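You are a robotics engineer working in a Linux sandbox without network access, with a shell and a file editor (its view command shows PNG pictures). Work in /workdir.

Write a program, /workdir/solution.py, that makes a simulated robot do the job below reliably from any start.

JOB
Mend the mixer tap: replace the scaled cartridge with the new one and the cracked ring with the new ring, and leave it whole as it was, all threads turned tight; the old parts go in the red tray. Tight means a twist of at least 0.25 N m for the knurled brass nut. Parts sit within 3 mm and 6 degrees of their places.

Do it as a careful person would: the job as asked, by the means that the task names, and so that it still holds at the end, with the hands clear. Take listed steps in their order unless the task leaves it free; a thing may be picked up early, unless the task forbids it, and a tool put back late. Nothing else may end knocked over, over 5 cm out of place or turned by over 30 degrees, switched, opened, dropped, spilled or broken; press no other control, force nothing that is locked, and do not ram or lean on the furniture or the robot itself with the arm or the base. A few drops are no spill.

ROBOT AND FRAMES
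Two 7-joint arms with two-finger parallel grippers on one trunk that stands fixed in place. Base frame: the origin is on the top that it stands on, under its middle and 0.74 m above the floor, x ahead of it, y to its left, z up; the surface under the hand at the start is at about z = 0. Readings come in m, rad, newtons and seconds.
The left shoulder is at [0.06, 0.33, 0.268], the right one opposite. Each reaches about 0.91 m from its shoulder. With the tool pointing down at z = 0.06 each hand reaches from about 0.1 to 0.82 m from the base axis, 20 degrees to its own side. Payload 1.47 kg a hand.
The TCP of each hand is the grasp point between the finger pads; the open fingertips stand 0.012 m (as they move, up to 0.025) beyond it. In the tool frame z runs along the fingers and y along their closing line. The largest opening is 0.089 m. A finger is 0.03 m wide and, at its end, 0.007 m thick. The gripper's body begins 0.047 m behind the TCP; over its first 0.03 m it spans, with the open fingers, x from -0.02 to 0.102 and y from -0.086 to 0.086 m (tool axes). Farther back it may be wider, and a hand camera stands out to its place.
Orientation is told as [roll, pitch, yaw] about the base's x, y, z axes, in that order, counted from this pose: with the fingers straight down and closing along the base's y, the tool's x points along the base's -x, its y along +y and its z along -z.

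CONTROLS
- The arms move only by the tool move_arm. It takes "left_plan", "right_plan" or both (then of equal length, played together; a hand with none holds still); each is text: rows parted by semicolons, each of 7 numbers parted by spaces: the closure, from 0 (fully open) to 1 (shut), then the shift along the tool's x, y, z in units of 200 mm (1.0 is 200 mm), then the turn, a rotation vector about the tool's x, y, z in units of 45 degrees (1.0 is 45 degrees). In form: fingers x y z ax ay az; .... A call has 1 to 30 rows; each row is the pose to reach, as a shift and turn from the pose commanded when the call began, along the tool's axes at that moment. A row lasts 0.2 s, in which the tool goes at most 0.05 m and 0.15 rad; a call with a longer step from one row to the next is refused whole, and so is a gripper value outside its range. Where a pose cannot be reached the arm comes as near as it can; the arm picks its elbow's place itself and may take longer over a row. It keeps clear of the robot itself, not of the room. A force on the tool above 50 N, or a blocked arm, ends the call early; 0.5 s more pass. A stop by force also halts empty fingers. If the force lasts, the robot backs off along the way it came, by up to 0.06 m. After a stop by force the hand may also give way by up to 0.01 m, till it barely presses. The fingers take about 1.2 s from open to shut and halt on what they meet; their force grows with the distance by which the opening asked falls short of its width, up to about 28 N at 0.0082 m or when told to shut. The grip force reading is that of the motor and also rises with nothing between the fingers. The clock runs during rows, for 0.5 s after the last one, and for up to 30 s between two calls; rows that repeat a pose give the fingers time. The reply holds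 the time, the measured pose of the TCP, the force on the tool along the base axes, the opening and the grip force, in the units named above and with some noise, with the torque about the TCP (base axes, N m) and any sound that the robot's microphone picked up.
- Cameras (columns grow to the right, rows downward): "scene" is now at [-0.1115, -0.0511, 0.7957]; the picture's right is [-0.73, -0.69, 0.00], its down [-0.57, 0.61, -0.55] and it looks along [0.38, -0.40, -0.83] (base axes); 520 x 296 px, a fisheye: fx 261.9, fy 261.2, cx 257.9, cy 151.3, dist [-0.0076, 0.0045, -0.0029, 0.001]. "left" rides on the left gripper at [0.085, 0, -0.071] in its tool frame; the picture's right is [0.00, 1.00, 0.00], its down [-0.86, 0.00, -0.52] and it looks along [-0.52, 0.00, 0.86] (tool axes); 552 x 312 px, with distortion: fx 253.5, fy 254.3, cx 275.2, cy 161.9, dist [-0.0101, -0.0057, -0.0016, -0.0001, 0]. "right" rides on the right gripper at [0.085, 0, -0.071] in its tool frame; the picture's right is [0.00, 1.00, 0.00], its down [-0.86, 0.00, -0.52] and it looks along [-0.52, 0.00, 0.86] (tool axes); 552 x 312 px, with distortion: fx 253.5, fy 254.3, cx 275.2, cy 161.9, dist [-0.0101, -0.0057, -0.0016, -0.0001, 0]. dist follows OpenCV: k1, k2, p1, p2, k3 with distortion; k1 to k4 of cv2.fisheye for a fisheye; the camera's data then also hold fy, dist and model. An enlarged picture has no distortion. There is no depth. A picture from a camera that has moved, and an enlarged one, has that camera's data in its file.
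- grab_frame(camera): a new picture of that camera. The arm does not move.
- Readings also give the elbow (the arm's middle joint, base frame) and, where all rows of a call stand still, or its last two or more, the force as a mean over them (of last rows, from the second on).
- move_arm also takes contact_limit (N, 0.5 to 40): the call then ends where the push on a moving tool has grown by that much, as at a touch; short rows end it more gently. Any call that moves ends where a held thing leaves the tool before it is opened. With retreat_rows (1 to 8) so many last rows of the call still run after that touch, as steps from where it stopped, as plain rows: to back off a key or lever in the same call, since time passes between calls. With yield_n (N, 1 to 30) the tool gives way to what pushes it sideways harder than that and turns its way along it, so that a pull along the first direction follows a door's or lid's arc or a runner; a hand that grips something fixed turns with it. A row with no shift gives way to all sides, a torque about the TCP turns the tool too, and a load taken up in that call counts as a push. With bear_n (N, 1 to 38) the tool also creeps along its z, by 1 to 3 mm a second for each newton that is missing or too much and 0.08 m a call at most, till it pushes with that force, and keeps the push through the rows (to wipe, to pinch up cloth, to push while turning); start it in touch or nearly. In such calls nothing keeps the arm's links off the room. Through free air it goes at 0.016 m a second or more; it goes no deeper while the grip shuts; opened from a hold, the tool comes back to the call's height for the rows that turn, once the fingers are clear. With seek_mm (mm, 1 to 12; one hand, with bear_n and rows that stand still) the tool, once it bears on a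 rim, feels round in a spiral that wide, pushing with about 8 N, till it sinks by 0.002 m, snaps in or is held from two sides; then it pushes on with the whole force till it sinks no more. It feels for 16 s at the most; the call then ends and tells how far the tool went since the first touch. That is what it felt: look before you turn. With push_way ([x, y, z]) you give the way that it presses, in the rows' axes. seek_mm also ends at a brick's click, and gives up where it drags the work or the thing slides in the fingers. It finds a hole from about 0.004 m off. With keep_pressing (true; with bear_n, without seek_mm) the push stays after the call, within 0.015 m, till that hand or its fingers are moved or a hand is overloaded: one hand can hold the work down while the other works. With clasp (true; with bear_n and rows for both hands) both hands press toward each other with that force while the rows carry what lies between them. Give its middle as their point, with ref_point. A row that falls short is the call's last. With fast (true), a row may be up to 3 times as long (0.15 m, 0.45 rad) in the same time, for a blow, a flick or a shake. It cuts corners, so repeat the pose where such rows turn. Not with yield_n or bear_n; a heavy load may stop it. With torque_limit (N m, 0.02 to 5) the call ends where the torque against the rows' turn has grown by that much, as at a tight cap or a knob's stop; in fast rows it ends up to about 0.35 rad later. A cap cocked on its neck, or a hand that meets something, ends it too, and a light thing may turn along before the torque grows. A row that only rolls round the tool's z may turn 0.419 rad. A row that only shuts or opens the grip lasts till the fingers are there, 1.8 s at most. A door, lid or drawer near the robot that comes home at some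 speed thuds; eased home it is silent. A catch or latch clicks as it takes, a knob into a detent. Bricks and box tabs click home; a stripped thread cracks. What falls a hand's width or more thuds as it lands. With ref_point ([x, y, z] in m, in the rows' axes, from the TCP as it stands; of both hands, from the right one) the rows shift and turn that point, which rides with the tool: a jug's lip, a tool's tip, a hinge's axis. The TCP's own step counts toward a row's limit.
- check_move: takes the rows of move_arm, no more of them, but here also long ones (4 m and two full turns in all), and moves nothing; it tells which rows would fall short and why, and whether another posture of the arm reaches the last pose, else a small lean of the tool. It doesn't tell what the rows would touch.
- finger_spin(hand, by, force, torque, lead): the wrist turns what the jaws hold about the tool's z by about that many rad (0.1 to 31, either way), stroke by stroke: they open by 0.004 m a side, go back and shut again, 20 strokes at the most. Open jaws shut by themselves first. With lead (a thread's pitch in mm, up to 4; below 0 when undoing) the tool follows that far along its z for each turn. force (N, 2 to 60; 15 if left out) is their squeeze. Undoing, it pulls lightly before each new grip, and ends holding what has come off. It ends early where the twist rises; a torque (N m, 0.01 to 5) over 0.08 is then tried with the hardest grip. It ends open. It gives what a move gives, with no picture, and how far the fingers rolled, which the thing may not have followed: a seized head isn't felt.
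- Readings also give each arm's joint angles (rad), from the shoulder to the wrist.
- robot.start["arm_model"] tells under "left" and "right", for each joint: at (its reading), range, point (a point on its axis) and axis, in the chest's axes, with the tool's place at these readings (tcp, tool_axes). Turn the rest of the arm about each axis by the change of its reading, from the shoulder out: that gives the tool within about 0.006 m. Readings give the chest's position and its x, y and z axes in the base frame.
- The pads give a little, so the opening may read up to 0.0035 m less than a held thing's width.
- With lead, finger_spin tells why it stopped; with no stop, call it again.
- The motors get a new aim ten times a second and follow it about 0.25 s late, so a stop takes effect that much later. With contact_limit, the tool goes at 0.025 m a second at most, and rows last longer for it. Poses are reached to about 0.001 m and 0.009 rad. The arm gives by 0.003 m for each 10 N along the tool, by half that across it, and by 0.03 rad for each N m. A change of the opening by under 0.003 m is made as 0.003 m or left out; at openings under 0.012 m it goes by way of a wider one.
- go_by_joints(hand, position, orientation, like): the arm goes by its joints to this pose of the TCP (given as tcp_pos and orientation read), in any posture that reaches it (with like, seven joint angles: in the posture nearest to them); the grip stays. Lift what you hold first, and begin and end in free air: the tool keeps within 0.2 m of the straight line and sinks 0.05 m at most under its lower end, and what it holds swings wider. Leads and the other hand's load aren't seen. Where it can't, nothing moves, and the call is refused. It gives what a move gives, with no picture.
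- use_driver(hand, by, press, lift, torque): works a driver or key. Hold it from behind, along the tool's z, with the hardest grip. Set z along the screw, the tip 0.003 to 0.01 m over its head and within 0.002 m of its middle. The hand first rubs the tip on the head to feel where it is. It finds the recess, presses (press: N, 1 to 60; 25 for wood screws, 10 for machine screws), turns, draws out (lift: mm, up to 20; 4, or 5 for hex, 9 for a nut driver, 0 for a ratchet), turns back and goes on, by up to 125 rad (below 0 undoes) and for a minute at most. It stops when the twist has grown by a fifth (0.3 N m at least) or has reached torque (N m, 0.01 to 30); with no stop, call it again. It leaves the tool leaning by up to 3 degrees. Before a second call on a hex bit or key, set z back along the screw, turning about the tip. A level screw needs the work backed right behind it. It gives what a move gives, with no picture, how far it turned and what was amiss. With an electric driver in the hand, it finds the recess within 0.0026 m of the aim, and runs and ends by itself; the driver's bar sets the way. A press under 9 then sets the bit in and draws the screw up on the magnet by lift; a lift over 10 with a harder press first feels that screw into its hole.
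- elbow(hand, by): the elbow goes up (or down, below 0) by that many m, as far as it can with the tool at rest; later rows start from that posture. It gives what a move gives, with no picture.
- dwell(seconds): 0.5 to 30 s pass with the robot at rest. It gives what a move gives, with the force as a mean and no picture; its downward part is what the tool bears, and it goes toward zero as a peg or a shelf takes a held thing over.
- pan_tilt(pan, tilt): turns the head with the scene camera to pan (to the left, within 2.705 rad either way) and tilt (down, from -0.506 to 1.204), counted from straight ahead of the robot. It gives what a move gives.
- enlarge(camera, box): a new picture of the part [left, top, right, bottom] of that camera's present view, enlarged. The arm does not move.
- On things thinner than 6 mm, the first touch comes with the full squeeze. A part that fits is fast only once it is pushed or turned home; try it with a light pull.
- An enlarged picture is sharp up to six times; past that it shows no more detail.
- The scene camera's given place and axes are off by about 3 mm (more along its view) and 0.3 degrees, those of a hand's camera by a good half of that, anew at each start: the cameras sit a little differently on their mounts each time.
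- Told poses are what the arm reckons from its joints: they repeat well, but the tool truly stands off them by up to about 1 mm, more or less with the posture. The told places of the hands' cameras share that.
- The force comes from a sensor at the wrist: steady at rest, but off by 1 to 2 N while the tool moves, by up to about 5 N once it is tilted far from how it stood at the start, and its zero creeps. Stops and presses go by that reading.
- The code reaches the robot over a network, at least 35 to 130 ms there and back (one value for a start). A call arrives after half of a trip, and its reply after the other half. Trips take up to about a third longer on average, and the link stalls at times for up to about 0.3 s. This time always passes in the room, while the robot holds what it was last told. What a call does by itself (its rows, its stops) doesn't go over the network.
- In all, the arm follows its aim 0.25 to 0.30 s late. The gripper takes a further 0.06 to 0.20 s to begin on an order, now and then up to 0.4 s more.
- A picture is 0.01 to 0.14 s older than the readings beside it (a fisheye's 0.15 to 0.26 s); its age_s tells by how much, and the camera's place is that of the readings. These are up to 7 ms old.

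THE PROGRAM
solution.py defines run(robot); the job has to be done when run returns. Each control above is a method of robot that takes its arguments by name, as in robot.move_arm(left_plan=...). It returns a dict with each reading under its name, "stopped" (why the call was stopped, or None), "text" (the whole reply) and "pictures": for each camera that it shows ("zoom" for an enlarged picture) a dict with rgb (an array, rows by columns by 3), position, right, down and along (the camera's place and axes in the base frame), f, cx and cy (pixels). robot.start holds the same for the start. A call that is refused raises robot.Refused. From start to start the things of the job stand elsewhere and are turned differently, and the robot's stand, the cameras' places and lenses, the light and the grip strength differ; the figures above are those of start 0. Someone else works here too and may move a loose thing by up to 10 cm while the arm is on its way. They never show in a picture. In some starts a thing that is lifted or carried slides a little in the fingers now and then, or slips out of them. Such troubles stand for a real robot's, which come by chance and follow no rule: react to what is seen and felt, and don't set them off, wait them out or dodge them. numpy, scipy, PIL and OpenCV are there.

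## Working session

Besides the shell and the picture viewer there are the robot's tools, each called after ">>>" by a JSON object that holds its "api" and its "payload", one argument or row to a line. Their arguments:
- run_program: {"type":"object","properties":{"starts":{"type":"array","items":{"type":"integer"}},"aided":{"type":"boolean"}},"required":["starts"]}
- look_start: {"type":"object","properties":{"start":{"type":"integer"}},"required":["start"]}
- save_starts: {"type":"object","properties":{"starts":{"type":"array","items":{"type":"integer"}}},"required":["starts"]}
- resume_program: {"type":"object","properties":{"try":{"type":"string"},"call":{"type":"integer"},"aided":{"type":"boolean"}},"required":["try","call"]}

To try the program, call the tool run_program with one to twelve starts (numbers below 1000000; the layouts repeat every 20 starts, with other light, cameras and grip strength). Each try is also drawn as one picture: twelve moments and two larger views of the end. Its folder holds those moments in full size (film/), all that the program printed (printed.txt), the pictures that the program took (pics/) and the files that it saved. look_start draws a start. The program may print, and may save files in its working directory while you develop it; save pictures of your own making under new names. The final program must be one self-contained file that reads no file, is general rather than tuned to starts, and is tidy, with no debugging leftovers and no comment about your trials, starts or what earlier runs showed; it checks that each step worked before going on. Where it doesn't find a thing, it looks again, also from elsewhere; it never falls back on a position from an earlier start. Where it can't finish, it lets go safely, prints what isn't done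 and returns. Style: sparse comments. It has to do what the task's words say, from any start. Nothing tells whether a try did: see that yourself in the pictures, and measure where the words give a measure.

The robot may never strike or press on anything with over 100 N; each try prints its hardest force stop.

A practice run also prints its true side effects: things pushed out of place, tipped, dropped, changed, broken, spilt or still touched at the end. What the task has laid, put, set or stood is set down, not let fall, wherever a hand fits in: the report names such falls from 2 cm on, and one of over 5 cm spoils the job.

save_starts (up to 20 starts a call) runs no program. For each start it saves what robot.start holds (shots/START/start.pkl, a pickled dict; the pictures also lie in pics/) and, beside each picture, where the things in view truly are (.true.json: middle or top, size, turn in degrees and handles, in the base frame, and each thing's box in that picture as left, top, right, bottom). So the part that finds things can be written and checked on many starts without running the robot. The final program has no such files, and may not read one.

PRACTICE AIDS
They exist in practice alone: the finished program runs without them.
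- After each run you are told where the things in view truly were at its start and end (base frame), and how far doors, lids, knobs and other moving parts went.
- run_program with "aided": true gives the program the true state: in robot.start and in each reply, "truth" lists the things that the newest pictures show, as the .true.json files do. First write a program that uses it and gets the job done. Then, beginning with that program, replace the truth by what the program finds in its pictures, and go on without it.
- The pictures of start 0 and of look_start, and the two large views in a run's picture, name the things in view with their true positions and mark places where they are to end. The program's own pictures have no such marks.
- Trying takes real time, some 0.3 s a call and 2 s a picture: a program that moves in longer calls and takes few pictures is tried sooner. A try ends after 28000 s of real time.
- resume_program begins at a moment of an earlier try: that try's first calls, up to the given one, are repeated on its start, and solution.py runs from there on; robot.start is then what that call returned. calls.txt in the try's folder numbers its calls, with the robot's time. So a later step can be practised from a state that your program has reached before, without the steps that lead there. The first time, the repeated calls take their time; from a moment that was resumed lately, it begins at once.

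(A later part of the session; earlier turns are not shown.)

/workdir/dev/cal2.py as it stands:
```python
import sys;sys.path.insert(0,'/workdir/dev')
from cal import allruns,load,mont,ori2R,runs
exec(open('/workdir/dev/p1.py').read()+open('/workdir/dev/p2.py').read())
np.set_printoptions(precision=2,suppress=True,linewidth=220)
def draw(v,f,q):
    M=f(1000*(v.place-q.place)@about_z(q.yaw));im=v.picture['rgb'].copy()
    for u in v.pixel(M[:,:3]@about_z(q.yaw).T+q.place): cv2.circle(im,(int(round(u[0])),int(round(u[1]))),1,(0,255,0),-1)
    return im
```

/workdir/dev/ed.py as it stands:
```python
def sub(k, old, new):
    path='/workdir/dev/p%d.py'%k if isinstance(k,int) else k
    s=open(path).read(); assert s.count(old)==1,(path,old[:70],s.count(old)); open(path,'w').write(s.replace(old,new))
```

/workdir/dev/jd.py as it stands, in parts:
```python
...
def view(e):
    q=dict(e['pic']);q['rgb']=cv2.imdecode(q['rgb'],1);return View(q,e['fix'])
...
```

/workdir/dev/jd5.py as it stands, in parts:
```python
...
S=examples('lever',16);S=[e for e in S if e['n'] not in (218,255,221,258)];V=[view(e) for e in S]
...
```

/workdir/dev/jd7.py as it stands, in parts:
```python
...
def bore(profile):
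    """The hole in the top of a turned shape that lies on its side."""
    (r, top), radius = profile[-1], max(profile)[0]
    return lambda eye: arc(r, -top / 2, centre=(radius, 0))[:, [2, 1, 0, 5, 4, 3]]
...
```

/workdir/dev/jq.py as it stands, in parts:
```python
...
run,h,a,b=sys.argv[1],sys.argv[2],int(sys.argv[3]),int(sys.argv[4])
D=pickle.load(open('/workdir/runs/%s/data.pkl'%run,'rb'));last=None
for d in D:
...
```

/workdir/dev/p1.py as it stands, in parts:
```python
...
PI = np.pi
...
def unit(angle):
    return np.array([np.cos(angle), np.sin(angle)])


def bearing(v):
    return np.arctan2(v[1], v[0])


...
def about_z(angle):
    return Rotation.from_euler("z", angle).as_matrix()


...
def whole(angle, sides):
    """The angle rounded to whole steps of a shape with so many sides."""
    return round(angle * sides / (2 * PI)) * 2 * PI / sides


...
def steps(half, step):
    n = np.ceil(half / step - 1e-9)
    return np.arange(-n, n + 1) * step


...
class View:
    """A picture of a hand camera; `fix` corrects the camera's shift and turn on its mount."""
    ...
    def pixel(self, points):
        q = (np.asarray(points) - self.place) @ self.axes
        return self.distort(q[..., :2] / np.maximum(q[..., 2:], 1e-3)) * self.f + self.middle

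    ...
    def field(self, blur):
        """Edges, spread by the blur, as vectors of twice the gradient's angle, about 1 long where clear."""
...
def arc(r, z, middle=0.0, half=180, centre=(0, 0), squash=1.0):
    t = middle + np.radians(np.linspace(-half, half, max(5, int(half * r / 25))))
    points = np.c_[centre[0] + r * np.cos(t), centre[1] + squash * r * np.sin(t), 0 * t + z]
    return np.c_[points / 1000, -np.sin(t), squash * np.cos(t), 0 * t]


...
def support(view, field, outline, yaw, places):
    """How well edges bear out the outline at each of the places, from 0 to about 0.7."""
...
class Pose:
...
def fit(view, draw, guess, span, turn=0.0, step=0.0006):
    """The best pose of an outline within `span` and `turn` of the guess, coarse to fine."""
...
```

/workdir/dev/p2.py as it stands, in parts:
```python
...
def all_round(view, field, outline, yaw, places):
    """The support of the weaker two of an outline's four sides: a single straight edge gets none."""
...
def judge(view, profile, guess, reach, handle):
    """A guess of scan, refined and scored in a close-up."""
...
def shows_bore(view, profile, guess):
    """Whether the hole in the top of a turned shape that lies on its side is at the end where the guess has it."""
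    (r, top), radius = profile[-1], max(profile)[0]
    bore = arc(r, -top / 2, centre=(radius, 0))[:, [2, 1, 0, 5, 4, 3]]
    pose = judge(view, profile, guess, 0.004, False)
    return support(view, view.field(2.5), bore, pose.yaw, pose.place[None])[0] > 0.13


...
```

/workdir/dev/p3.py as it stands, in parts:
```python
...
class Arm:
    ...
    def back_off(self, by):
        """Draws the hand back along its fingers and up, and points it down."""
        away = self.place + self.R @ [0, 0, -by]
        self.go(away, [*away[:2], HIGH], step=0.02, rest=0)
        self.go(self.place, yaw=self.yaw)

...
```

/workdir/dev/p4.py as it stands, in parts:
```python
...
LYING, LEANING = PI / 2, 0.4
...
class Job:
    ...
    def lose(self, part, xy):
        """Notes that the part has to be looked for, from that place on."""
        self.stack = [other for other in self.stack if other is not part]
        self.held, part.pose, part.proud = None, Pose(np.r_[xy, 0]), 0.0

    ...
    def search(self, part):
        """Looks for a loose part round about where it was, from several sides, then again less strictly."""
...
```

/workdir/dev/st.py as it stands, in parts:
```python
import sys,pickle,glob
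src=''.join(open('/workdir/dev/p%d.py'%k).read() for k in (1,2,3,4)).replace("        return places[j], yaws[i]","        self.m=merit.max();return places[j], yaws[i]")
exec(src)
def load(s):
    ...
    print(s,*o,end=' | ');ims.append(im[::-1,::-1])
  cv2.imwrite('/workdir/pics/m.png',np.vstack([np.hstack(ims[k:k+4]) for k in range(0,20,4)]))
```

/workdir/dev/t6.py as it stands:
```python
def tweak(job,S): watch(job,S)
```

>>> {"api": "run_program", "payload": {
  "starts": [46,47,48,49,50,51,52,53,54,55,56,57],
  "aided": true
}}

```text
start 46: the program ran to its end; ended at 637 s after 351 calls; force stops 0; side effects: none; picture: runs/037_start46/film.png
truly, at the start (base frame, m): mixer tap body middle [0.255, -0.184, 0.054], turned -94.0 degrees; new cartridge middle [0.244, 0.088, 0.037], turned -97.0 degrees; new ring middle [0.237, 0.018, 0.008], turned -97.0 degrees; chrome cover middle [0.26, -0.122, 0.113], turned -94.0 degrees; chrome lever middle [0.257, -0.157, 0.147], turned -94.0 degrees; scrap tray top [0.271, -0.569, 0.004], turned -95.0 degrees; leaflet middle [0.459, -0.196, 0.133], turned -87.0 degrees; red tray middle [0.271, -0.569, 0.013], turned -95.0 degrees; parts tray middle [0.241, 0.053, 0.006], turned -97.0 degrees
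truly, at the end (base frame, m): mixer tap body middle [0.253, -0.185, 0.054], turned -93.0 degrees; new cartridge middle [0.255, -0.122, 0.111], turned -93.0 degrees; new ring middle [0.257, -0.123, 0.116], turned 170.0 degrees; chrome cover middle [0.257, -0.123, 0.113], turned -95.0 degrees; chrome lever middle [0.254, -0.158, 0.147], turned -94.0 degrees; scaled cartridge middle [0.277, -0.525, 0.037], turned -180.0 degrees; cracked ring middle [0.271, -0.573, 0.008], turned 165.0 degrees; scrap tray top [0.271, -0.569, 0.004], turned -95.0 degrees; red towel middle [0.349, 0.44, 0.023], its own corners [[0.388, 0.47, 0.006], [0.394, 0.557, 0.015], [0.361, 0.427, 0.056], [0.271, 0.323, 0.001]], 20% lying open; red tray middle [0.271, -0.569, 0.013], turned -95.0 degrees
finished
real 701 sim 637.3 calls 351

start 47: the program ran to its end; ended at 806 s after 430 calls; force stops 0; side effects: none; picture: runs/037_start47/film.png
truly, at the start (base frame, m): mixer tap body middle [0.3, -0.299, 0.054], turned -100.0 degrees; new cartridge middle [0.346, 0.019, 0.037], turned -99.0 degrees; new ring middle [0.337, -0.051, 0.008], turned -99.0 degrees; chrome cover middle [0.31, -0.238, 0.113], turned -100.0 degrees; chrome lever middle [0.305, -0.272, 0.147], turned -100.0 degrees; scrap tray top [0.401, -0.558, 0.004], turned -107.0 degrees; leaflet middle [0.56, -0.167, 0.133], turned -99.0 degrees; red tray middle [0.401, -0.558, 0.013], turned -107.0 degrees; parts tray middle [0.342, -0.016, 0.006], turned -99.0 degrees
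truly, at the end (base frame, m): mixer tap body middle [0.299, -0.299, 0.054], turned -98.0 degrees; new cartridge middle [0.346, 0.019, 0.037], turned -99.0 degrees; new ring middle [0.337, -0.051, 0.008], turned -99.0 degrees; knurled brass nut middle [0.179, 0.124, 0.023], turned 31.0 degrees; chrome cover middle [0.273, -0.469, 0.018], turned 135.0 degrees; chrome lever middle [0.219, -0.149, 0.014], turned -121.0 degrees; scaled cartridge middle [0.307, -0.238, 0.112], turned -99.0 degrees; cracked ring middle [0.309, -0.239, 0.117], turned -99.0 degrees; scrap tray top [0.401, -0.558, 0.004], turned -107.0 degrees; red tray middle [0.401, -0.558, 0.013], turned -107.0 degrees; red towel middle [0.449, 0.39, 0.023], its own corners [[0.488, 0.42, 0.006], [0.494, 0.507, 0.015], [0.461, 0.377, 0.056], [0.371, 0.273, 0.001]], 20% lying open
134 Slipped it slipped out of the fingers
169   found nut in 34: rel[-65  12] y84 t157 s0.58 | true rel[-65  13] y97 t155 z-2
195   found nut in 21: rel[-93  11] y-94 t90 s0.57 | true rel[-93  12] y176 t90 z-5
    seize 195 turn0 0.0 True gap0.07 True
222   found nut in 13: rel[-304 -167] y0 t180 s0.70 | true rel[-311 -176] y165 t144 z-3
    seize 222 turn0 -0.7 True gap0.07 True
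257   found nut in 21: rel[-334 -187] y120 t90 s0.64 | true rel[-335 -187] y-150 t90 z-9
    seize 257 turn0 0.0 True gap0.07 True
285   found nut in 13: rel[-313 -169] y0 t180 s0.69 | true rel[-313 -169] y69 t180 z0
    seize 285 turn0 -0.7 True gap0.07 True
321   found nut in 22: rel[-335 -188] y120 t90 s0.66 | true rel[-335 -187] y-150 t90 z-9
    seize 321 turn0 0.0 True gap0.07 True
349   found nut in 13: rel[-314 -168] y0 t180 s0.70 | true rel[-315 -168] y-17 t180 z0
    seize 349 turn0 -0.7 True gap0.07 True
385   found nut in 22: rel[-335 -185] y120 t90 s0.66 | true rel[-336 -185] y30 t90 z-9
    seize 385 turn0 0.0 True gap0.07 True
413   found nut in 13: rel[-312 -170] y0 t180 s0.69 | true rel[-323 -178] y-118 t144 z-5
    seize 413 turn0 -0.7 True gap0.07 True
428 Trouble the nut cannot be stood up
gave up
real 783 sim 805.5 calls 430

start 48: the program ran to its end; ended at 629 s after 369 calls; force stops 0; side effects: none; picture: runs/037_start48/film.png
truly, at the start (base frame, m): mixer tap body middle [0.386, 0.046, 0.054], turned -56.0 degrees; new cartridge middle [0.424, 0.314, 0.037], turned -72.0 degrees; new ring middle [0.446, 0.248, 0.008], turned -72.0 degrees; chrome cover middle [0.351, 0.097, 0.113], turned -56.0 degrees; chrome lever middle [0.371, 0.068, 0.147], turned -56.0 degrees; scrap tray top [0.445, -0.238, 0.004], turned -97.0 degrees; parts tray middle [0.436, 0.281, 0.006], turned -72.0 degrees; red tray middle [0.445, -0.238, 0.013], turned -97.0 degrees; leaflet middle [0.641, -0.03, 0.133], turned -92.0 degrees
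truly, at the end (base frame, m): mixer tap body middle [0.382, 0.047, 0.054], turned -55.0 degrees; new cartridge middle [0.346, 0.097, 0.111], turned -56.0 degrees; chrome cover middle [0.347, 0.099, 0.113], turned -57.0 degrees; chrome lever middle [0.367, 0.07, 0.147], turned -55.0 degrees; scaled cartridge middle [0.439, -0.278, 0.037], turned -120.0 degrees; cracked ring middle [0.445, -0.235, 0.008], turned 150.0 degrees; scrap tray top [0.445, -0.238, 0.004], turned -97.0 degrees
finished
real 666 sim 629.0 calls 369

start 49: the program ran to its end; ended at 648 s after 371 calls; force stops 0; side effects: none; picture: runs/037_start49/film.png
truly, at the start (base frame, m): mixer tap body middle [0.266, 0.007, 0.054], turned -142.0 degrees; new cartridge middle [0.344, 0.312, 0.037], turned -101.0 degrees; new ring middle [0.333, 0.243, 0.008], turned -101.0 degrees; chrome cover middle [0.315, 0.046, 0.113], turned -142.0 degrees; chrome lever middle [0.287, 0.024, 0.147], turned -142.0 degrees; scrap tray top [0.381, -0.269, 0.004], turned -90.0 degrees; leaflet middle [0.567, 0.07, 0.133], turned -86.0 degrees; parts tray middle [0.34, 0.277, 0.006], turned -101.0 degrees; red tray middle [0.381, -0.269, 0.013], turned -90.0 degrees
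truly, at the end (base frame, m): mixer tap body middle [0.264, 0.009, 0.054], turned -140.0 degrees; new cartridge middle [0.31, 0.05, 0.111], turned -140.0 degrees; chrome cover middle [0.311, 0.049, 0.113], turned -137.0 degrees; chrome lever middle [0.284, 0.027, 0.147], turned -139.0 degrees; scaled cartridge middle [0.375, -0.308, 0.037], turned -180.0 degrees; cracked ring middle [0.381, -0.263, 0.008], turned -103.0 degrees; scrap tray top [0.381, -0.269, 0.004], turned -90.0 degrees; red towel middle [0.449, 0.64, 0.023], its own corners [[0.488, 0.67, 0.006], [0.494, 0.757, 0.015], [0.461, 0.627, 0.056], [0.371, 0.523, 0.001]], 20% lying open
finished
real 708 sim 647.5 calls 371

start 50: the program ran to its end; ended at 640 s after 347 calls; force stops 0; side effects: none; picture: runs/037_start50/film.png
truly, at the start (base frame, m): mixer tap body middle [0.32, -0.323, 0.054], turned -138.0 degrees; new cartridge middle [0.371, -0.01, 0.037], turned -100.0 degrees; new ring middle [0.361, -0.079, 0.008], turned -100.0 degrees; chrome cover middle [0.366, -0.281, 0.113], turned -138.0 degrees; chrome lever middle [0.34, -0.305, 0.147], turned -138.0 degrees; scrap tray top [0.336, -0.563, 0.004], turned -120.0 degrees; parts tray middle [0.367, -0.044, 0.006], turned -100.0 degrees; red tray middle [0.336, -0.563, 0.013], turned -120.0 degrees; leaflet middle [0.565, -0.298, 0.133], turned -87.0 degrees
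truly, at the end (base frame, m): mixer tap body middle [0.317, -0.323, 0.054], turned -137.0 degrees; new cartridge middle [0.362, -0.279, 0.111], turned -137.0 degrees; new ring middle [0.363, -0.281, 0.116], turned 124.0 degrees; chrome cover middle [0.363, -0.281, 0.113], turned -136.0 degrees; chrome lever middle [0.337, -0.305, 0.147], turned -136.0 degrees; scaled cartridge middle [0.355, -0.526, 0.037], turned -180.0 degrees; cracked ring middle [0.33, -0.565, 0.008], turned 90.0 degrees; scrap tray top [0.336, -0.563, 0.004], turned -120.0 degrees; red tray middle [0.336, -0.563, 0.013], turned -120.0 degrees
finished
real 698 sim 639.5 calls 347

start 51: the program ran to its end; ended at 603 s after 354 calls; force stops 0; side effects: none; picture: runs/037_start51/film.png
truly, at the start (base frame, m): mixer tap body middle [0.242, -0.255, 0.054], turned -128.0 degrees; new cartridge middle [0.277, 0.017, 0.037], turned -71.0 degrees; new ring middle [0.302, -0.048, 0.008], turned -71.0 degrees; chrome cover middle [0.28, -0.206, 0.113], turned -128.0 degrees; chrome lever middle [0.259, -0.233, 0.147], turned -128.0 degrees; leaflet middle [0.529, -0.17, 0.133], turned -89.0 degrees; parts tray middle [0.29, -0.015, 0.006], turned -71.0 degrees; red tray middle [0.247, -0.576, 0.013], turned -96.0 degrees
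truly, at the end (base frame, m): mixer tap body middle [0.239, -0.256, 0.054], turned -127.0 degrees; new cartridge middle [0.275, -0.205, 0.111], turned -127.0 degrees; new ring middle [0.277, -0.205, 0.116], turned 163.0 degrees; chrome cover middle [0.276, -0.206, 0.113], turned -124.0 degrees; chrome lever middle [0.255, -0.234, 0.147], turned -126.0 degrees; scaled cartridge middle [0.254, -0.534, 0.037], turned 150.0 degrees; cracked ring middle [0.245, -0.58, 0.008], turned 120.0 degrees; scrap tray top [0.247, -0.576, 0.004], turned -96.0 degrees; red tray middle [0.247, -0.576, 0.013], turned -96.0 degrees; red towel middle [0.399, 0.39, 0.023], its own corners [[0.438, 0.42, 0.006], [0.444, 0.507, 0.015], [0.411, 0.377, 0.056], [0.321, 0.273, 0.001]], 20% lying open
finished
real 663 sim 603.2 calls 354

start 52: the program ran to its end; ended at 591 s after 344 calls; force stops 0; side effects: none; picture: runs/037_start52/film.png
truly, at the start (base frame, m): mixer tap body middle [0.265, 0.087, 0.054], turned -73.0 degrees; new cartridge middle [0.351, 0.38, 0.037], turned -97.0 degrees; new ring middle [0.344, 0.311, 0.008], turned -97.0 degrees; chrome cover middle [0.246, 0.146, 0.113], turned -73.0 degrees; chrome lever middle [0.257, 0.113, 0.147], turned -73.0 degrees; scrap tray top [0.371, -0.178, 0.004], turned -70.0 degrees; leaflet middle [0.57, 0.155, 0.133], turned -87.0 degrees; parts tray middle [0.348, 0.345, 0.006], turned -97.0 degrees; red tray middle [0.371, -0.178, 0.013], turned -70.0 degrees
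truly, at the end (base frame, m): mixer tap body middle [0.265, 0.088, 0.054], turned -73.0 degrees; new cartridge middle [0.245, 0.147, 0.111], turned -73.0 degrees; chrome cover middle [0.246, 0.147, 0.113], turned -71.0 degrees; chrome lever middle [0.257, 0.114, 0.147], turned -73.0 degrees; scaled cartridge middle [0.357, -0.137, 0.037], turned -90.0 degrees; cracked ring middle [0.374, -0.186, 0.008], turned -105.0 degrees; scrap tray top [0.371, -0.178, 0.004], turned -70.0 degrees
finished
real 636 sim 590.9 calls 344

start 53: the program ran to its end; ended at 591 s after 340 calls; force stops 0; side effects: none; picture: runs/037_start53/film.png
truly, at the start (base frame, m): mixer tap body middle [0.339, 0.012, 0.054], turned -140.0 degrees; new cartridge middle [0.384, 0.347, 0.037], turned -79.0 degrees; new ring middle [0.399, 0.279, 0.008], turned -79.0 degrees; chrome cover middle [0.386, 0.051, 0.113], turned -140.0 degrees; chrome lever middle [0.359, 0.029, 0.147], turned -140.0 degrees; scrap tray top [0.396, -0.224, 0.004], turned -90.0 degrees; red tray middle [0.396, -0.224, 0.013], turned -90.0 degrees; leaflet middle [0.588, 0.079, 0.133], turned -87.0 degrees; parts tray middle [0.393, 0.313, 0.006], turned -79.0 degrees
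truly, at the end (base frame, m): mixer tap body middle [0.337, 0.014, 0.054], turned -139.0 degrees; new cartridge middle [0.383, 0.056, 0.111], turned -139.0 degrees; chrome cover middle [0.384, 0.055, 0.113], turned -137.0 degrees; chrome lever middle [0.358, 0.032, 0.147], turned -139.0 degrees; scaled cartridge middle [0.394, -0.18, 0.037], turned -165.0 degrees; cracked ring middle [0.395, -0.229, 0.008], turned -104.0 degrees; scrap tray top [0.396, -0.224, 0.004], turned -90.0 degrees
finished
real 648 sim 591.4 calls 340

start 54: the program ran to its end; ended at 660 s after 390 calls; force stops 0; side effects: none; picture: runs/037_start54/film.png
truly, at the start (base frame, m): mixer tap body middle [0.334, -0.38, 0.054], turned -127.0 degrees; new cartridge middle [0.333, -0.027, 0.037], turned -80.0 degrees; new ring middle [0.346, -0.095, 0.008], turned -80.0 degrees; chrome cover middle [0.371, -0.33, 0.113], turned -127.0 degrees; chrome lever middle [0.35, -0.358, 0.147], turned -127.0 degrees; scrap tray top [0.342, -0.647, 0.004], turned -92.0 degrees; parts tray middle [0.34, -0.061, 0.006], turned -80.0 degrees; leaflet middle [0.587, -0.374, 0.133], turned -91.0 degrees
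truly, at the end (base frame, m): mixer tap body middle [0.333, -0.379, 0.054], turned -126.0 degrees; new cartridge middle [0.368, -0.328, 0.111], turned -127.0 degrees; new ring middle [0.368, -0.329, 0.116], turned 148.0 degrees; chrome cover middle [0.369, -0.329, 0.113], turned -129.0 degrees; chrome lever middle [0.348, -0.357, 0.147], turned -127.0 degrees; scaled cartridge middle [0.344, -0.605, 0.037], turned -179.0 degrees; cracked ring middle [0.344, -0.653, 0.008], turned 151.0 degrees; scrap tray top [0.342, -0.647, 0.004], turned -92.0 degrees; red tray middle [0.342, -0.647, 0.013], turned -92.0 degrees
348 Slipped it slipped out of the fingers
357   found lever in 8: rel[ -56 -118] y-132 t0 s1.00 | true rel[ -21 -121] y-133 t0 z0
finished
real 708 sim 659.9 calls 390

start 55: the program ran to its end; ended at 690 s after 392 calls; force stops 0; side effects: none; picture: runs/037_start55/film.png
truly, at the start (base frame, m): mixer tap body middle [0.309, -0.033, 0.054], turned -95.0 degrees; new cartridge middle [0.383, 0.297, 0.037], turned -100.0 degrees; new ring middle [0.373, 0.228, 0.008], turned -100.0 degrees; chrome cover middle [0.314, 0.029, 0.113], turned -95.0 degrees; chrome lever middle [0.311, -0.006, 0.147], turned -95.0 degrees; scrap tray top [0.321, -0.312, 0.004], turned -104.0 degrees; leaflet middle [0.525, -0.092, 0.133], turned -91.0 degrees; parts tray middle [0.378, 0.263, 0.006], turned -100.0 degrees; red tray middle [0.321, -0.312, 0.013], turned -104.0 degrees
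truly, at the end (base frame, m): mixer tap body middle [0.308, -0.032, 0.054], turned -94.0 degrees; new cartridge middle [0.311, 0.03, 0.111], turned -95.0 degrees; chrome cover middle [0.312, 0.029, 0.113], turned -93.0 degrees; chrome lever middle [0.31, -0.006, 0.147], turned -94.0 degrees; scaled cartridge middle [0.309, -0.352, 0.037], turned -150.0 degrees; cracked ring middle [0.321, -0.307, 0.008], turned -67.0 degrees; scrap tray top [0.321, -0.312, 0.004], turned -104.0 degrees; red towel middle [0.448, 0.641, 0.023], its own corners [[0.488, 0.67, 0.006], [0.494, 0.758, 0.015], [0.461, 0.627, 0.056], [0.37, 0.523, 0.001]], 20% lying open
280 Slipped it slipped out of the fingers
295   found nut in 14: rel[ 149 -124] y0 t0 s0.68 | true rel[ 150 -124] y159 t0 z0
finished
real 747 sim 689.7 calls 392

start 56: the program ran to its end; ended at 608 s after 348 calls; force stops 0; side effects: none; picture: runs/037_start56/film.png
truly, at the start (base frame, m): mixer tap body middle [0.284, -0.314, 0.054], turned -99.0 degrees; new cartridge middle [0.276, 0.068, 0.037], turned -85.0 degrees; new ring middle [0.285, -0.001, 0.008], turned -85.0 degrees; chrome cover middle [0.294, -0.253, 0.113], turned -99.0 degrees; chrome lever middle [0.289, -0.287, 0.147], turned -99.0 degrees; leaflet middle [0.489, -0.208, 0.133], turned -94.0 degrees; red tray middle [0.249, -0.596, 0.013], turned -82.0 degrees; parts tray middle [0.281, 0.034, 0.006], turned -85.0 degrees
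truly, at the end (base frame, m): mixer tap body middle [0.282, -0.315, 0.054], turned -98.0 degrees; new cartridge middle [0.29, -0.253, 0.111], turned -99.0 degrees; new ring middle [0.291, -0.253, 0.116], turned 177.0 degrees; chrome cover middle [0.291, -0.253, 0.113], turned -99.0 degrees; chrome lever middle [0.286, -0.288, 0.147], turned -99.0 degrees; scaled cartridge middle [0.245, -0.552, 0.037], turned -165.0 degrees; cracked ring middle [0.249, -0.601, 0.008], turned -165.0 degrees; scrap tray top [0.249, -0.596, 0.004], turned -82.0 degrees; red tray middle [0.249, -0.596, 0.013], turned -82.0 degrees; red towel middle [0.399, 0.39, 0.023], its own corners [[0.438, 0.42, 0.006], [0.444, 0.507, 0.015], [0.411, 0.377, 0.056], [0.321, 0.273, 0.001]], 20% lying open
finished
real 665 sim 607.6 calls 348

start 57: the program ran to its end; ended at 608 s after 345 calls; force stops 0; side effects: none; picture: runs/037_start57/film.png
truly, at the start (base frame, m): mixer tap body middle [0.309, 0.107, 0.054], turned -48.0 degrees; new cartridge middle [0.361, 0.367, 0.037], turned -95.0 degrees; new ring middle [0.356, 0.298, 0.008], turned -95.0 degrees; chrome cover middle [0.267, 0.153, 0.113], turned -48.0 degrees; chrome lever middle [0.291, 0.127, 0.147], turned -48.0 degrees; scrap tray top [0.305, -0.246, 0.004], turned -103.0 degrees; parts tray middle [0.359, 0.332, 0.006], turned -95.0 degrees; leaflet middle [0.568, 0.084, 0.133], turned -97.0 degrees; red tray middle [0.305, -0.246, 0.013], turned -103.0 degrees
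truly, at the end (base frame, m): mixer tap body middle [0.307, 0.109, 0.054], turned -48.0 degrees; new cartridge middle [0.264, 0.154, 0.111], turned -48.0 degrees; chrome cover middle [0.265, 0.155, 0.113], turned -47.0 degrees; chrome lever middle [0.289, 0.129, 0.147], turned -48.0 degrees; scaled cartridge middle [0.313, -0.207, 0.037], turned -75.0 degrees; cracked ring middle [0.303, -0.254, 0.008], turned -89.0 degrees; scrap tray top [0.305, -0.246, 0.004], turned -103.0 degrees
finished
real 662 sim 608.2 calls 345
```

```bash
cd /workdir && cat dev/shw.py | head -40; cat > dev/bore.py <<'E'
import sys,pickle,glob,re
exec(''.join(open('/workdir/dev/p%d.py'%k).read() for k in (1,2,3,4)))
ims=[];S=[]
for r in sorted(glob.glob('/workdir/runs/03[1-9]_*/data.pkl')+glob.glob('/workdir/runs/04*/data.pkl')):
    if not re.search(r'pic \d+ \S*(nut|cover)\S*orient',open(r.replace('data.pkl','log.txt')).read()): continue
    D=pickle.load(open(r,'rb'))
    for d in D:
        m=re.search(r'(nut|cover)\S*orient$',d['tag'])
        if m and d['cam']=='zoom':
            q=dict(d['pic']);q['rgb']=cv2.imdecode(q['rgb'],1)
            t=d['truth'].get({'nut':'knurled brass nut','cover':'chrome cover'}[m[1]])
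            if t: S.append((r.split('/')[-2],d['n'],m[1],q,d['fix'],t))
pickle.dump(S,open('/tmp/bore.pkl','wb'))
for r,n,name,q,fix,t in S:
    im=cv2.resize(q['rgb'][...,::-1],(240,240));cv2.putText(im,'%s %d'%(r,n),(2,14),0,0.45,(0,0,255),1);ims.append(im)
while len(ims)%5: ims.append(0*ims[0])
cv2.imwrite('/workdir/pics/m.png',np.vstack([np.hstack(ims[k:k+5]) for k in range(0,len(ims),5)]));print(len(S))
E
python3 dev/bore.py
```

```text
import sys;sys.path.insert(0,'/workdir/dev')
from cal2 import *
def tile(d,w=420,h=300,ov=True):
    v=View(d['pic'],d['fix']);im=d['pic']['rgb'];k=min(w/im.shape[1],h/im.shape[0])
    im=cv2.resize(im,None,fx=k,fy=k,interpolation=cv2.INTER_AREA if k<1 else cv2.INTER_LINEAR)
    for j,(n,p,y,s) in enumerate(d.get('fits',[]) if ov else []):
        M=globals()[n](1000*(v.place-p)@about_z(y))
        for u in ((v.pixel(M[:,:3]@about_z(y).T+p)+.5)*k-.5)[::2]:
            if 0<=u[0]<im.shape[1]-1 and 0<=u[1]<im.shape[0]-1: im[int(round(u[1])),int(round(u[0]))]=[(255,0,0),(0,255,0),(255,255,0)][j%3]
    return im
if __name__=='__main__':
    ims=[];L=[]
    for a in sys.argv[1:]:
        r,sel=a.split(':',1);D=load(r)
        for i,d in enumerate(D):
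            if (str(i) in sel.split(',') or (not sel[0].isdigit() and all(x in d['tag'] for x in sel.split('+')))): ims.append(tile(d));L.append('%s %d %s %s'%(r[-8:],i,d['tag'][-22:],' '.join('%.2f'%f[3] for f in d.get('fits',[]))))
    mont(ims[:12],3,labels=L);print(len(ims))Traceback (most recent call last):
  File "/workdir/dev/bore.py", line 17, in <module>
    cv2.imwrite('/workdir/pics/m.png',np.vstack([np.hstack(ims[k:k+5]) for k in range(0,len(ims),5)]));print(len(S))
                                      ~~~~~~~~~^^^^^^^^^^^^^^^^^^^^^^^^^^^^^^^^^^^^^^^^^^^^^^^^^^^^^^
    return _nx.concatenate(arrs, 0, dtype=dtype, casting=casting)
           ~~~~~~~~~~~~~~~^^^^^^^^^^^^^^^^^^^^^^^^^^^^^^^^^^^^^^^
ValueError: need at least one array to concatenate
```

```bash
cd /workdir && grep "pic.*orient" runs/037_start47/log.txt | tail -2; sed -i 's/orient\$/orient/' dev/bore.py; python3 dev/bore.py
```

```text
384 698.5 put_aside/pick/locate/search/look_out/orient:nut/travel r   [0.2209, 0.0544, 0.2003] [-0.002, 0.002, 2.095] F [0.3, 0.1, 0.0] M [-0.03, 0.04, 0.01] g 0.0887 0
385 pic 137 put_aside/pick/locate/search/look_out/orient:nut zoomTraceback (most recent call last):
  File "/workdir/dev/bore.py", line 17, in <module>
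    cv2.imwrite('/workdir/pics/m.png',np.vstack([np.hstack(ims[k:k+5]) for k in range(0,len(ims),5)]));print(len(S))
                                      ~~~~~~~~~^^^^^^^^^^^^^^^^^^^^^^^^^^^^^^^^^^^^^^^^^^^^^^^^^^^^^^
    return _nx.concatenate(arrs, 0, dtype=dtype, casting=casting)
           ~~~~~~~~~~~~~~~^^^^^^^^^^^^^^^^^^^^^^^^^^^^^^^^^^^^^^^
ValueError: need at least one array to concatenate
```

```bash
cd /workdir && sed -i 's/(nut|cover)\\S\*orient/orient:(nut|cover)/' dev/bore.py; python3 dev/bore.py
```

```text
27
```

View /workdir/pics/m.png

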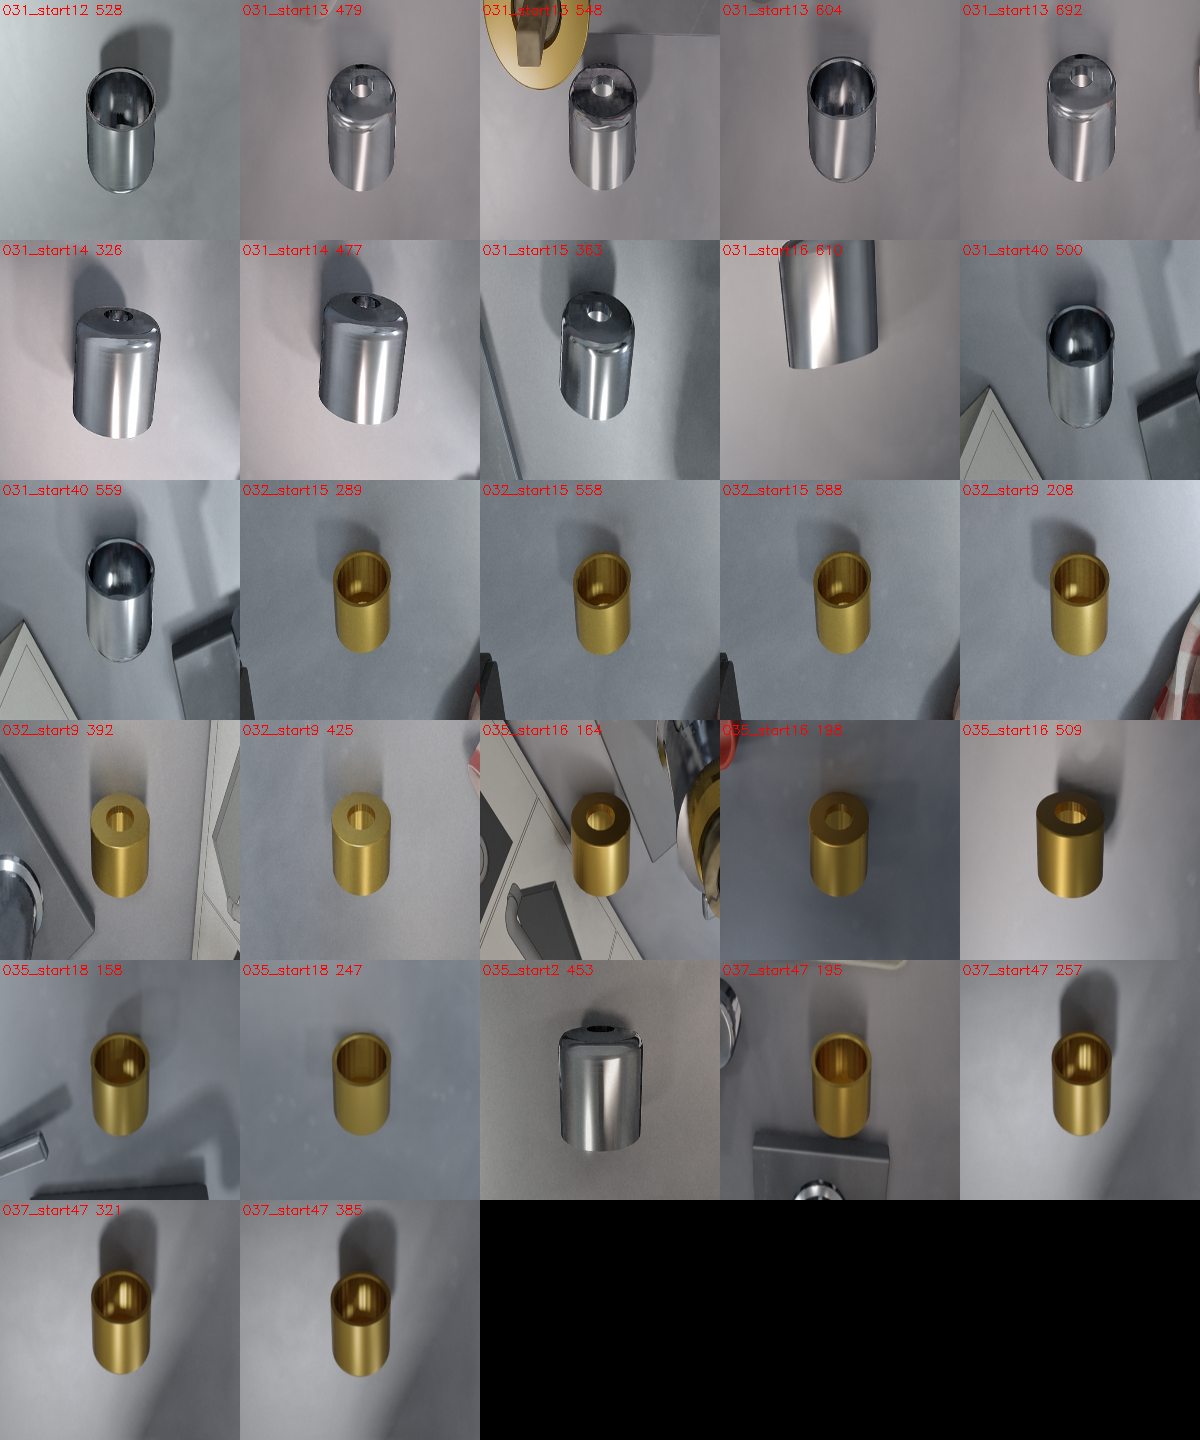

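```bash
cd /workdir && cat > dev/bore2.py <<'E'
import pickle
exec(''.join(open('/workdir/dev/p%d.py'%k).read() for k in (1,2,3,4)))
S=pickle.load(open('/tmp/bore.pkl','rb'));lab='01101111x000000111110010000'
def end_ring(r,x,radius): return arc(r,x,centre=(radius,0))[:, [2, 1, 0, 5, 4, 3]]
rows=[]
for (r,n,name,q,fix,t),l in zip(S,lab):
    if l=='x': continue
    v=View(q,fix);part=globals()[name]();pr=part.profile
    yaw=bearing(np.array(t['centre'][:2])-v.place[:2]);ty=np.radians(t['yaw'])+PI/2;yaw=ty+whole(yaw-ty,2)
    pose=judge(v,pr,Pose(np.r_[t['centre'][:2],0],yaw,tilt=LYING),0.004,False)
    (rb,top),radius=pr[-1],max(pr)[0]
    bore=end_ring(rb,-top/2,radius);o=[]
    for blur in (1.5,2.5):
        f=v.field(blur);P=pose.place[None]
        level=np.abs(bore[:,4])>0.7
        o+=[support(v,f,bore,pose.yaw,P)[0],all_round(v,f,bore,pose.yaw,P)[0],support(v,f,bore[level],pose.yaw,P)[0]]
    P=pose.place+np.outer(steps(0.002,0.0003),[*unit(pose.yaw),0])
    o+=[support(v,f,bore[level],pose.yaw,P).max()]
    rows.append((l,name,r[4:],n,*np.round(o,2)))
for x in sorted(rows): print(*x)
E
python3 dev/bore2.py
```

```text
0 cover start12 528 -0.08 -0.34 0.04 -0.14 -0.46 0.04 0.28
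0 cover start13 604 -0.05 -0.18 -0.16 -0.13 -0.25 -0.32 -0.18
0 cover start40 500 -0.05 -0.14 -0.1 -0.11 -0.17 -0.13 0.33
0 cover start40 559 0.02 -0.05 -0.06 0.05 -0.02 -0.05 0.48
0 nut start15 289 0.0 -0.2 -0.05 0.01 -0.29 -0.13 -0.0
0 nut start15 558 0.09 -0.05 0.02 0.13 -0.12 -0.02 0.05
0 nut start15 588 0.03 -0.14 -0.02 0.06 -0.17 -0.07 -0.0
0 nut start18 158 -0.01 -0.12 -0.08 -0.02 -0.21 -0.14 0.2
0 nut start18 247 0.04 -0.15 -0.13 0.06 -0.27 -0.22 0.03
0 nut start47 195 0.14 0.04 0.1 0.2 0.02 0.11 0.23
0 nut start47 257 0.34 0.26 0.36 0.48 0.35 0.52 0.52
0 nut start47 321 0.27 0.1 0.43 0.4 0.25 0.59 0.59
0 nut start47 385 0.25 0.13 0.38 0.37 0.19 0.51 0.52
0 nut start9 208 -0.02 -0.24 -0.24 -0.01 -0.33 -0.33 -0.03
1 cover start13 479 0.34 0.2 0.38 0.33 0.24 0.35 0.37
1 cover start13 548 0.43 0.26 0.54 0.48 0.26 0.65 0.65
1 cover start13 692 0.28 0.16 0.32 0.27 0.18 0.28 0.32
1 cover start14 326 0.38 0.32 0.34 0.39 0.14 0.43 0.49
1 cover start14 477 0.37 0.29 0.32 0.38 0.13 0.4 0.42
1 cover start15 363 0.44 0.3 0.47 0.42 0.27 0.45 0.45
1 cover start2 453 0.58 0.05 0.77 0.67 -0.08 0.88 0.88
1 nut start16 164 0.67 0.59 0.65 0.74 0.69 0.72 0.74
1 nut start16 198 0.57 0.52 0.52 0.6 0.55 0.51 0.55
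1 nut start16 509 0.72 0.67 0.65 0.78 0.73 0.66 0.69
1 nut start9 392 0.66 0.59 0.6 0.67 0.59 0.6 0.6
1 nut start9 425 0.58 0.54 0.52 0.58 0.53 0.49 0.49
```

```bash
cd /workdir && cat > dev/bore2.py <<'E'
import pickle
exec(''.join(open('/workdir/dev/p%d.py'%k).read() for k in (1,2,3,4)))
S=pickle.load(open('/tmp/bore.pkl','rb'));lab='01101111x000000111110010000'
def end_ring(r,x,radius): return arc(r,x,centre=(radius,0))[:, [2, 1, 0, 5, 4, 3]]
rows=[];ims=[]
for (r,n,name,q,fix,t),l in zip(S,lab):
    if l=='x': continue
    v=View(q,fix);part=globals()[name]();pr=part.profile
    yaw=bearing(np.array(t['centre'][:2])-v.place[:2]);ty=np.radians(t['yaw'])+PI/2;yaw=ty+whole(yaw-ty,2)
    pose=judge(v,pr,Pose(np.r_[t['centre'][:2],0],yaw,tilt=LYING),0.004,False)
    (rb,top),radius=pr[-1],max(pr)[0];o=[];im=q['rgb'][...,::-1].copy()
    for rr,c in ((rb,(0,0,255)),(pr[0][0],(0,255,0))):
        M=end_ring(rr,-top/2,radius)
        p=fit(v,lambda eye: M,pose,(0.002,0.001,0));o+=[p.score,all_round(v,v.field(0.9),M,p.yaw,p.place[None])[0]]
        for u in v.pixel(M[:,:3]@about_z(p.yaw).T+p.place)[::2]: im[int(round(u[1])),int(round(u[0]))]=c
    rows.append((l,name,r[4:],n,*np.round(o,2),'|',round(o[0]-o[2],2),round(o[1]-o[3],2)))
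    u=v.pixel(M[:,:3].mean(0)@about_z(p.yaw).T+p.place).astype(int)
    if n in(257,321,198,692,500,453): ims.append(cv2.resize(cv2.getRectSubPix(im,(160,160),tuple(map(float,u))),None,fx=2,fy=2))
for x in sorted(rows): print(*x)
cv2.imwrite('/workdir/pics/m.png',np.vstack([np.hstack(ims[:3]),np.hstack(ims[3:6])]))
E
python3 dev/bore2.py
```

```text
0 cover start12 528 0.21 0.12 0.28 0.17 | -0.07 -0.05
0 cover start13 604 0.03 -0.09 0.23 0.28 | -0.2 -0.36
0 cover start40 500 0.19 -0.01 0.27 0.17 | -0.09 -0.18
0 cover start40 559 0.22 0.04 0.28 0.26 | -0.06 -0.21
0 nut start15 289 0.09 -0.05 0.32 0.29 | -0.23 -0.34
0 nut start15 558 0.12 0.04 0.31 0.33 | -0.19 -0.28
0 nut start15 588 0.09 -0.04 0.32 0.29 | -0.23 -0.33
0 nut start18 158 0.12 0.04 0.4 0.36 | -0.28 -0.31
0 nut start18 247 0.12 0.05 0.4 0.33 | -0.28 -0.28
0 nut start47 195 0.15 0.09 0.41 0.35 | -0.26 -0.26
0 nut start47 257 0.23 0.21 0.43 0.46 | -0.2 -0.25
0 nut start47 321 0.21 0.17 0.41 0.41 | -0.2 -0.24
0 nut start47 385 0.2 0.11 0.44 0.49 | -0.24 -0.38
0 nut start9 208 0.14 0.03 0.34 0.29 | -0.2 -0.26
1 cover start13 479 0.25 0.17 0.39 0.34 | -0.14 -0.16
1 cover start13 548 0.31 0.24 0.29 0.27 | 0.02 -0.02
1 cover start13 692 0.21 0.11 0.36 0.31 | -0.15 -0.2
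1 cover start14 326 0.33 0.36 0.34 0.21 | -0.0 0.15
1 cover start14 477 0.33 0.35 0.36 0.24 | -0.02 0.11
1 cover start15 363 0.34 0.27 0.35 0.33 | -0.01 -0.06
1 cover start2 453 0.44 0.07 0.26 0.12 | 0.18 -0.05
1 nut start16 164 0.5 0.52 0.2 0.0 | 0.3 0.51
1 nut start16 198 0.43 0.44 0.22 0.01 | 0.22 0.43
1 nut start16 509 0.52 0.56 0.24 0.09 | 0.28 0.47
1 nut start9 392 0.49 0.51 0.2 0.03 | 0.29 0.47
1 nut start9 425 0.44 0.48 0.22 0.04 | 0.22 0.44
```

View /workdir/pics/m.png

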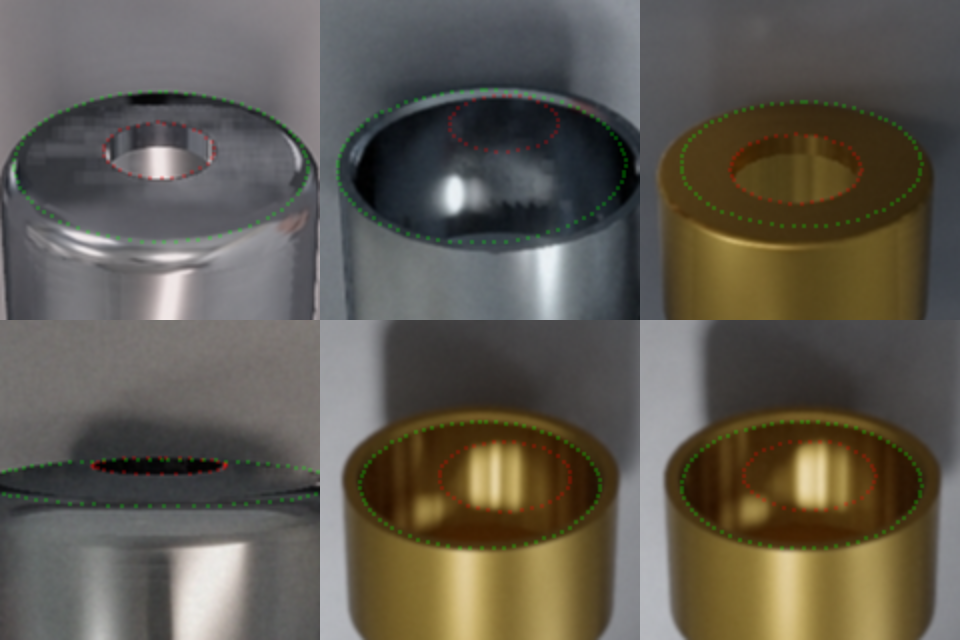

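```bash
cd /workdir && python3 - <<'E'
import sys;sys.path.insert(0,'dev')
from ed import sub
sub(2,"return support(view, view.field(2.5), bore, pose.yaw, pose.place[None])[0] > 0.13","return support(view, view.field(1.5), bore, pose.yaw, pose.place[None])[0] > 0.65 * pose.score")
sub(4,'''        if guess.tilt == LYING and not part.sides:
''','''        if guess.tilt == LYING and not part.sides:
            if part.pose.tilt == LYING:
                return Pose(guess.place, guess.yaw + whole(part.pose.yaw - guess.yaw, 2), guess.score, LYING)
''')
sub(4,'''        self.lose(part, xy)
        arm.back_off(0.1)''','''        self.held, part.pose = None, Pose(np.r_[xy, 0], yaw, tilt=hold.tips * (pose.tilt - LYING))
        arm.back_off(0.1)''')
E
cat > dev/bore2.py <<'E'
import pickle
exec(''.join(open('/workdir/dev/p%d.py'%k).read() for k in (1,2,3,4)).replace("[0] > 0.65 * pose.score","[0] / pose.score"))
S=pickle.load(open('/tmp/bore.pkl','rb'));lab='01101111x000000111110010000';rows={}
for (r,n,name,q,fix,t),l in zip(S,lab):
    if l=='x': continue
    v=View(q,fix);part=globals()[name]();pr=part.profile
    yaw=bearing(np.array(t['centre'][:2])-v.place[:2]);ty=np.radians(t['yaw'])+PI/2;yaw=ty+whole(yaw-ty,2)
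    rows.setdefault((l,name),[]).append(round(float(shows_bore(v,pr,Pose(np.r_[t['centre'][:2],0],yaw,tilt=LYING))),2))
print(rows)
E
python3 dev/bore2.py
```

```text
{('0', 'cover'): [-0.23, -0.13, -0.18, 0.08], ('1', 'cover'): [0.76, 1.14, 0.65, 1.05, 1.01, 1.1, 1.92], ('0', 'nut'): [0.0, 0.17, 0.06, -0.04, -0.03, 0.07, 0.25, 0.51, 0.41, 0.38], ('1', 'nut'): [1.0, 0.9, 0.95, 0.81, 1.0]}
```

```bash
cd /workdir && sed -i 's/> 0.65 \* pose.score/> 0.58 * pose.score/' dev/p2.py && dev/mk dev/dropper.py dev/t6.py; grep -c " elbow " runs/037*/log.txt | tr '\n' ' '; grep -h "leant\|hardest\|out of reach" runs/037*/log.txt | grep -v " elbow " | cut -c1-200 | head -5
```

```text
runs/037_start46/log.txt:1 runs/037_start47/log.txt:5 runs/037_start48/log.txt:0 runs/037_start49/log.txt:1 runs/037_start50/log.txt:1 runs/037_start51/log.txt:2 runs/037_start52/log.txt:2 runs/037_start53/log.txt:1 runs/037_start54/log.txt:2 runs/037_start55/log.txt:1 runs/037_start56/log.txt:2 runs/037_start57/log.txt:3 427 797.1 put_aside/pick/locate/rescue:nut r   [0.2296, 0.0373, 0.2601] [-0.002, 0.948, -1.047] F [0.6, -0.4, -1.1] M [0.14, 0.1, 0.03] g 0.0655 0 the right forearm leant on something, up to 8 N
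```

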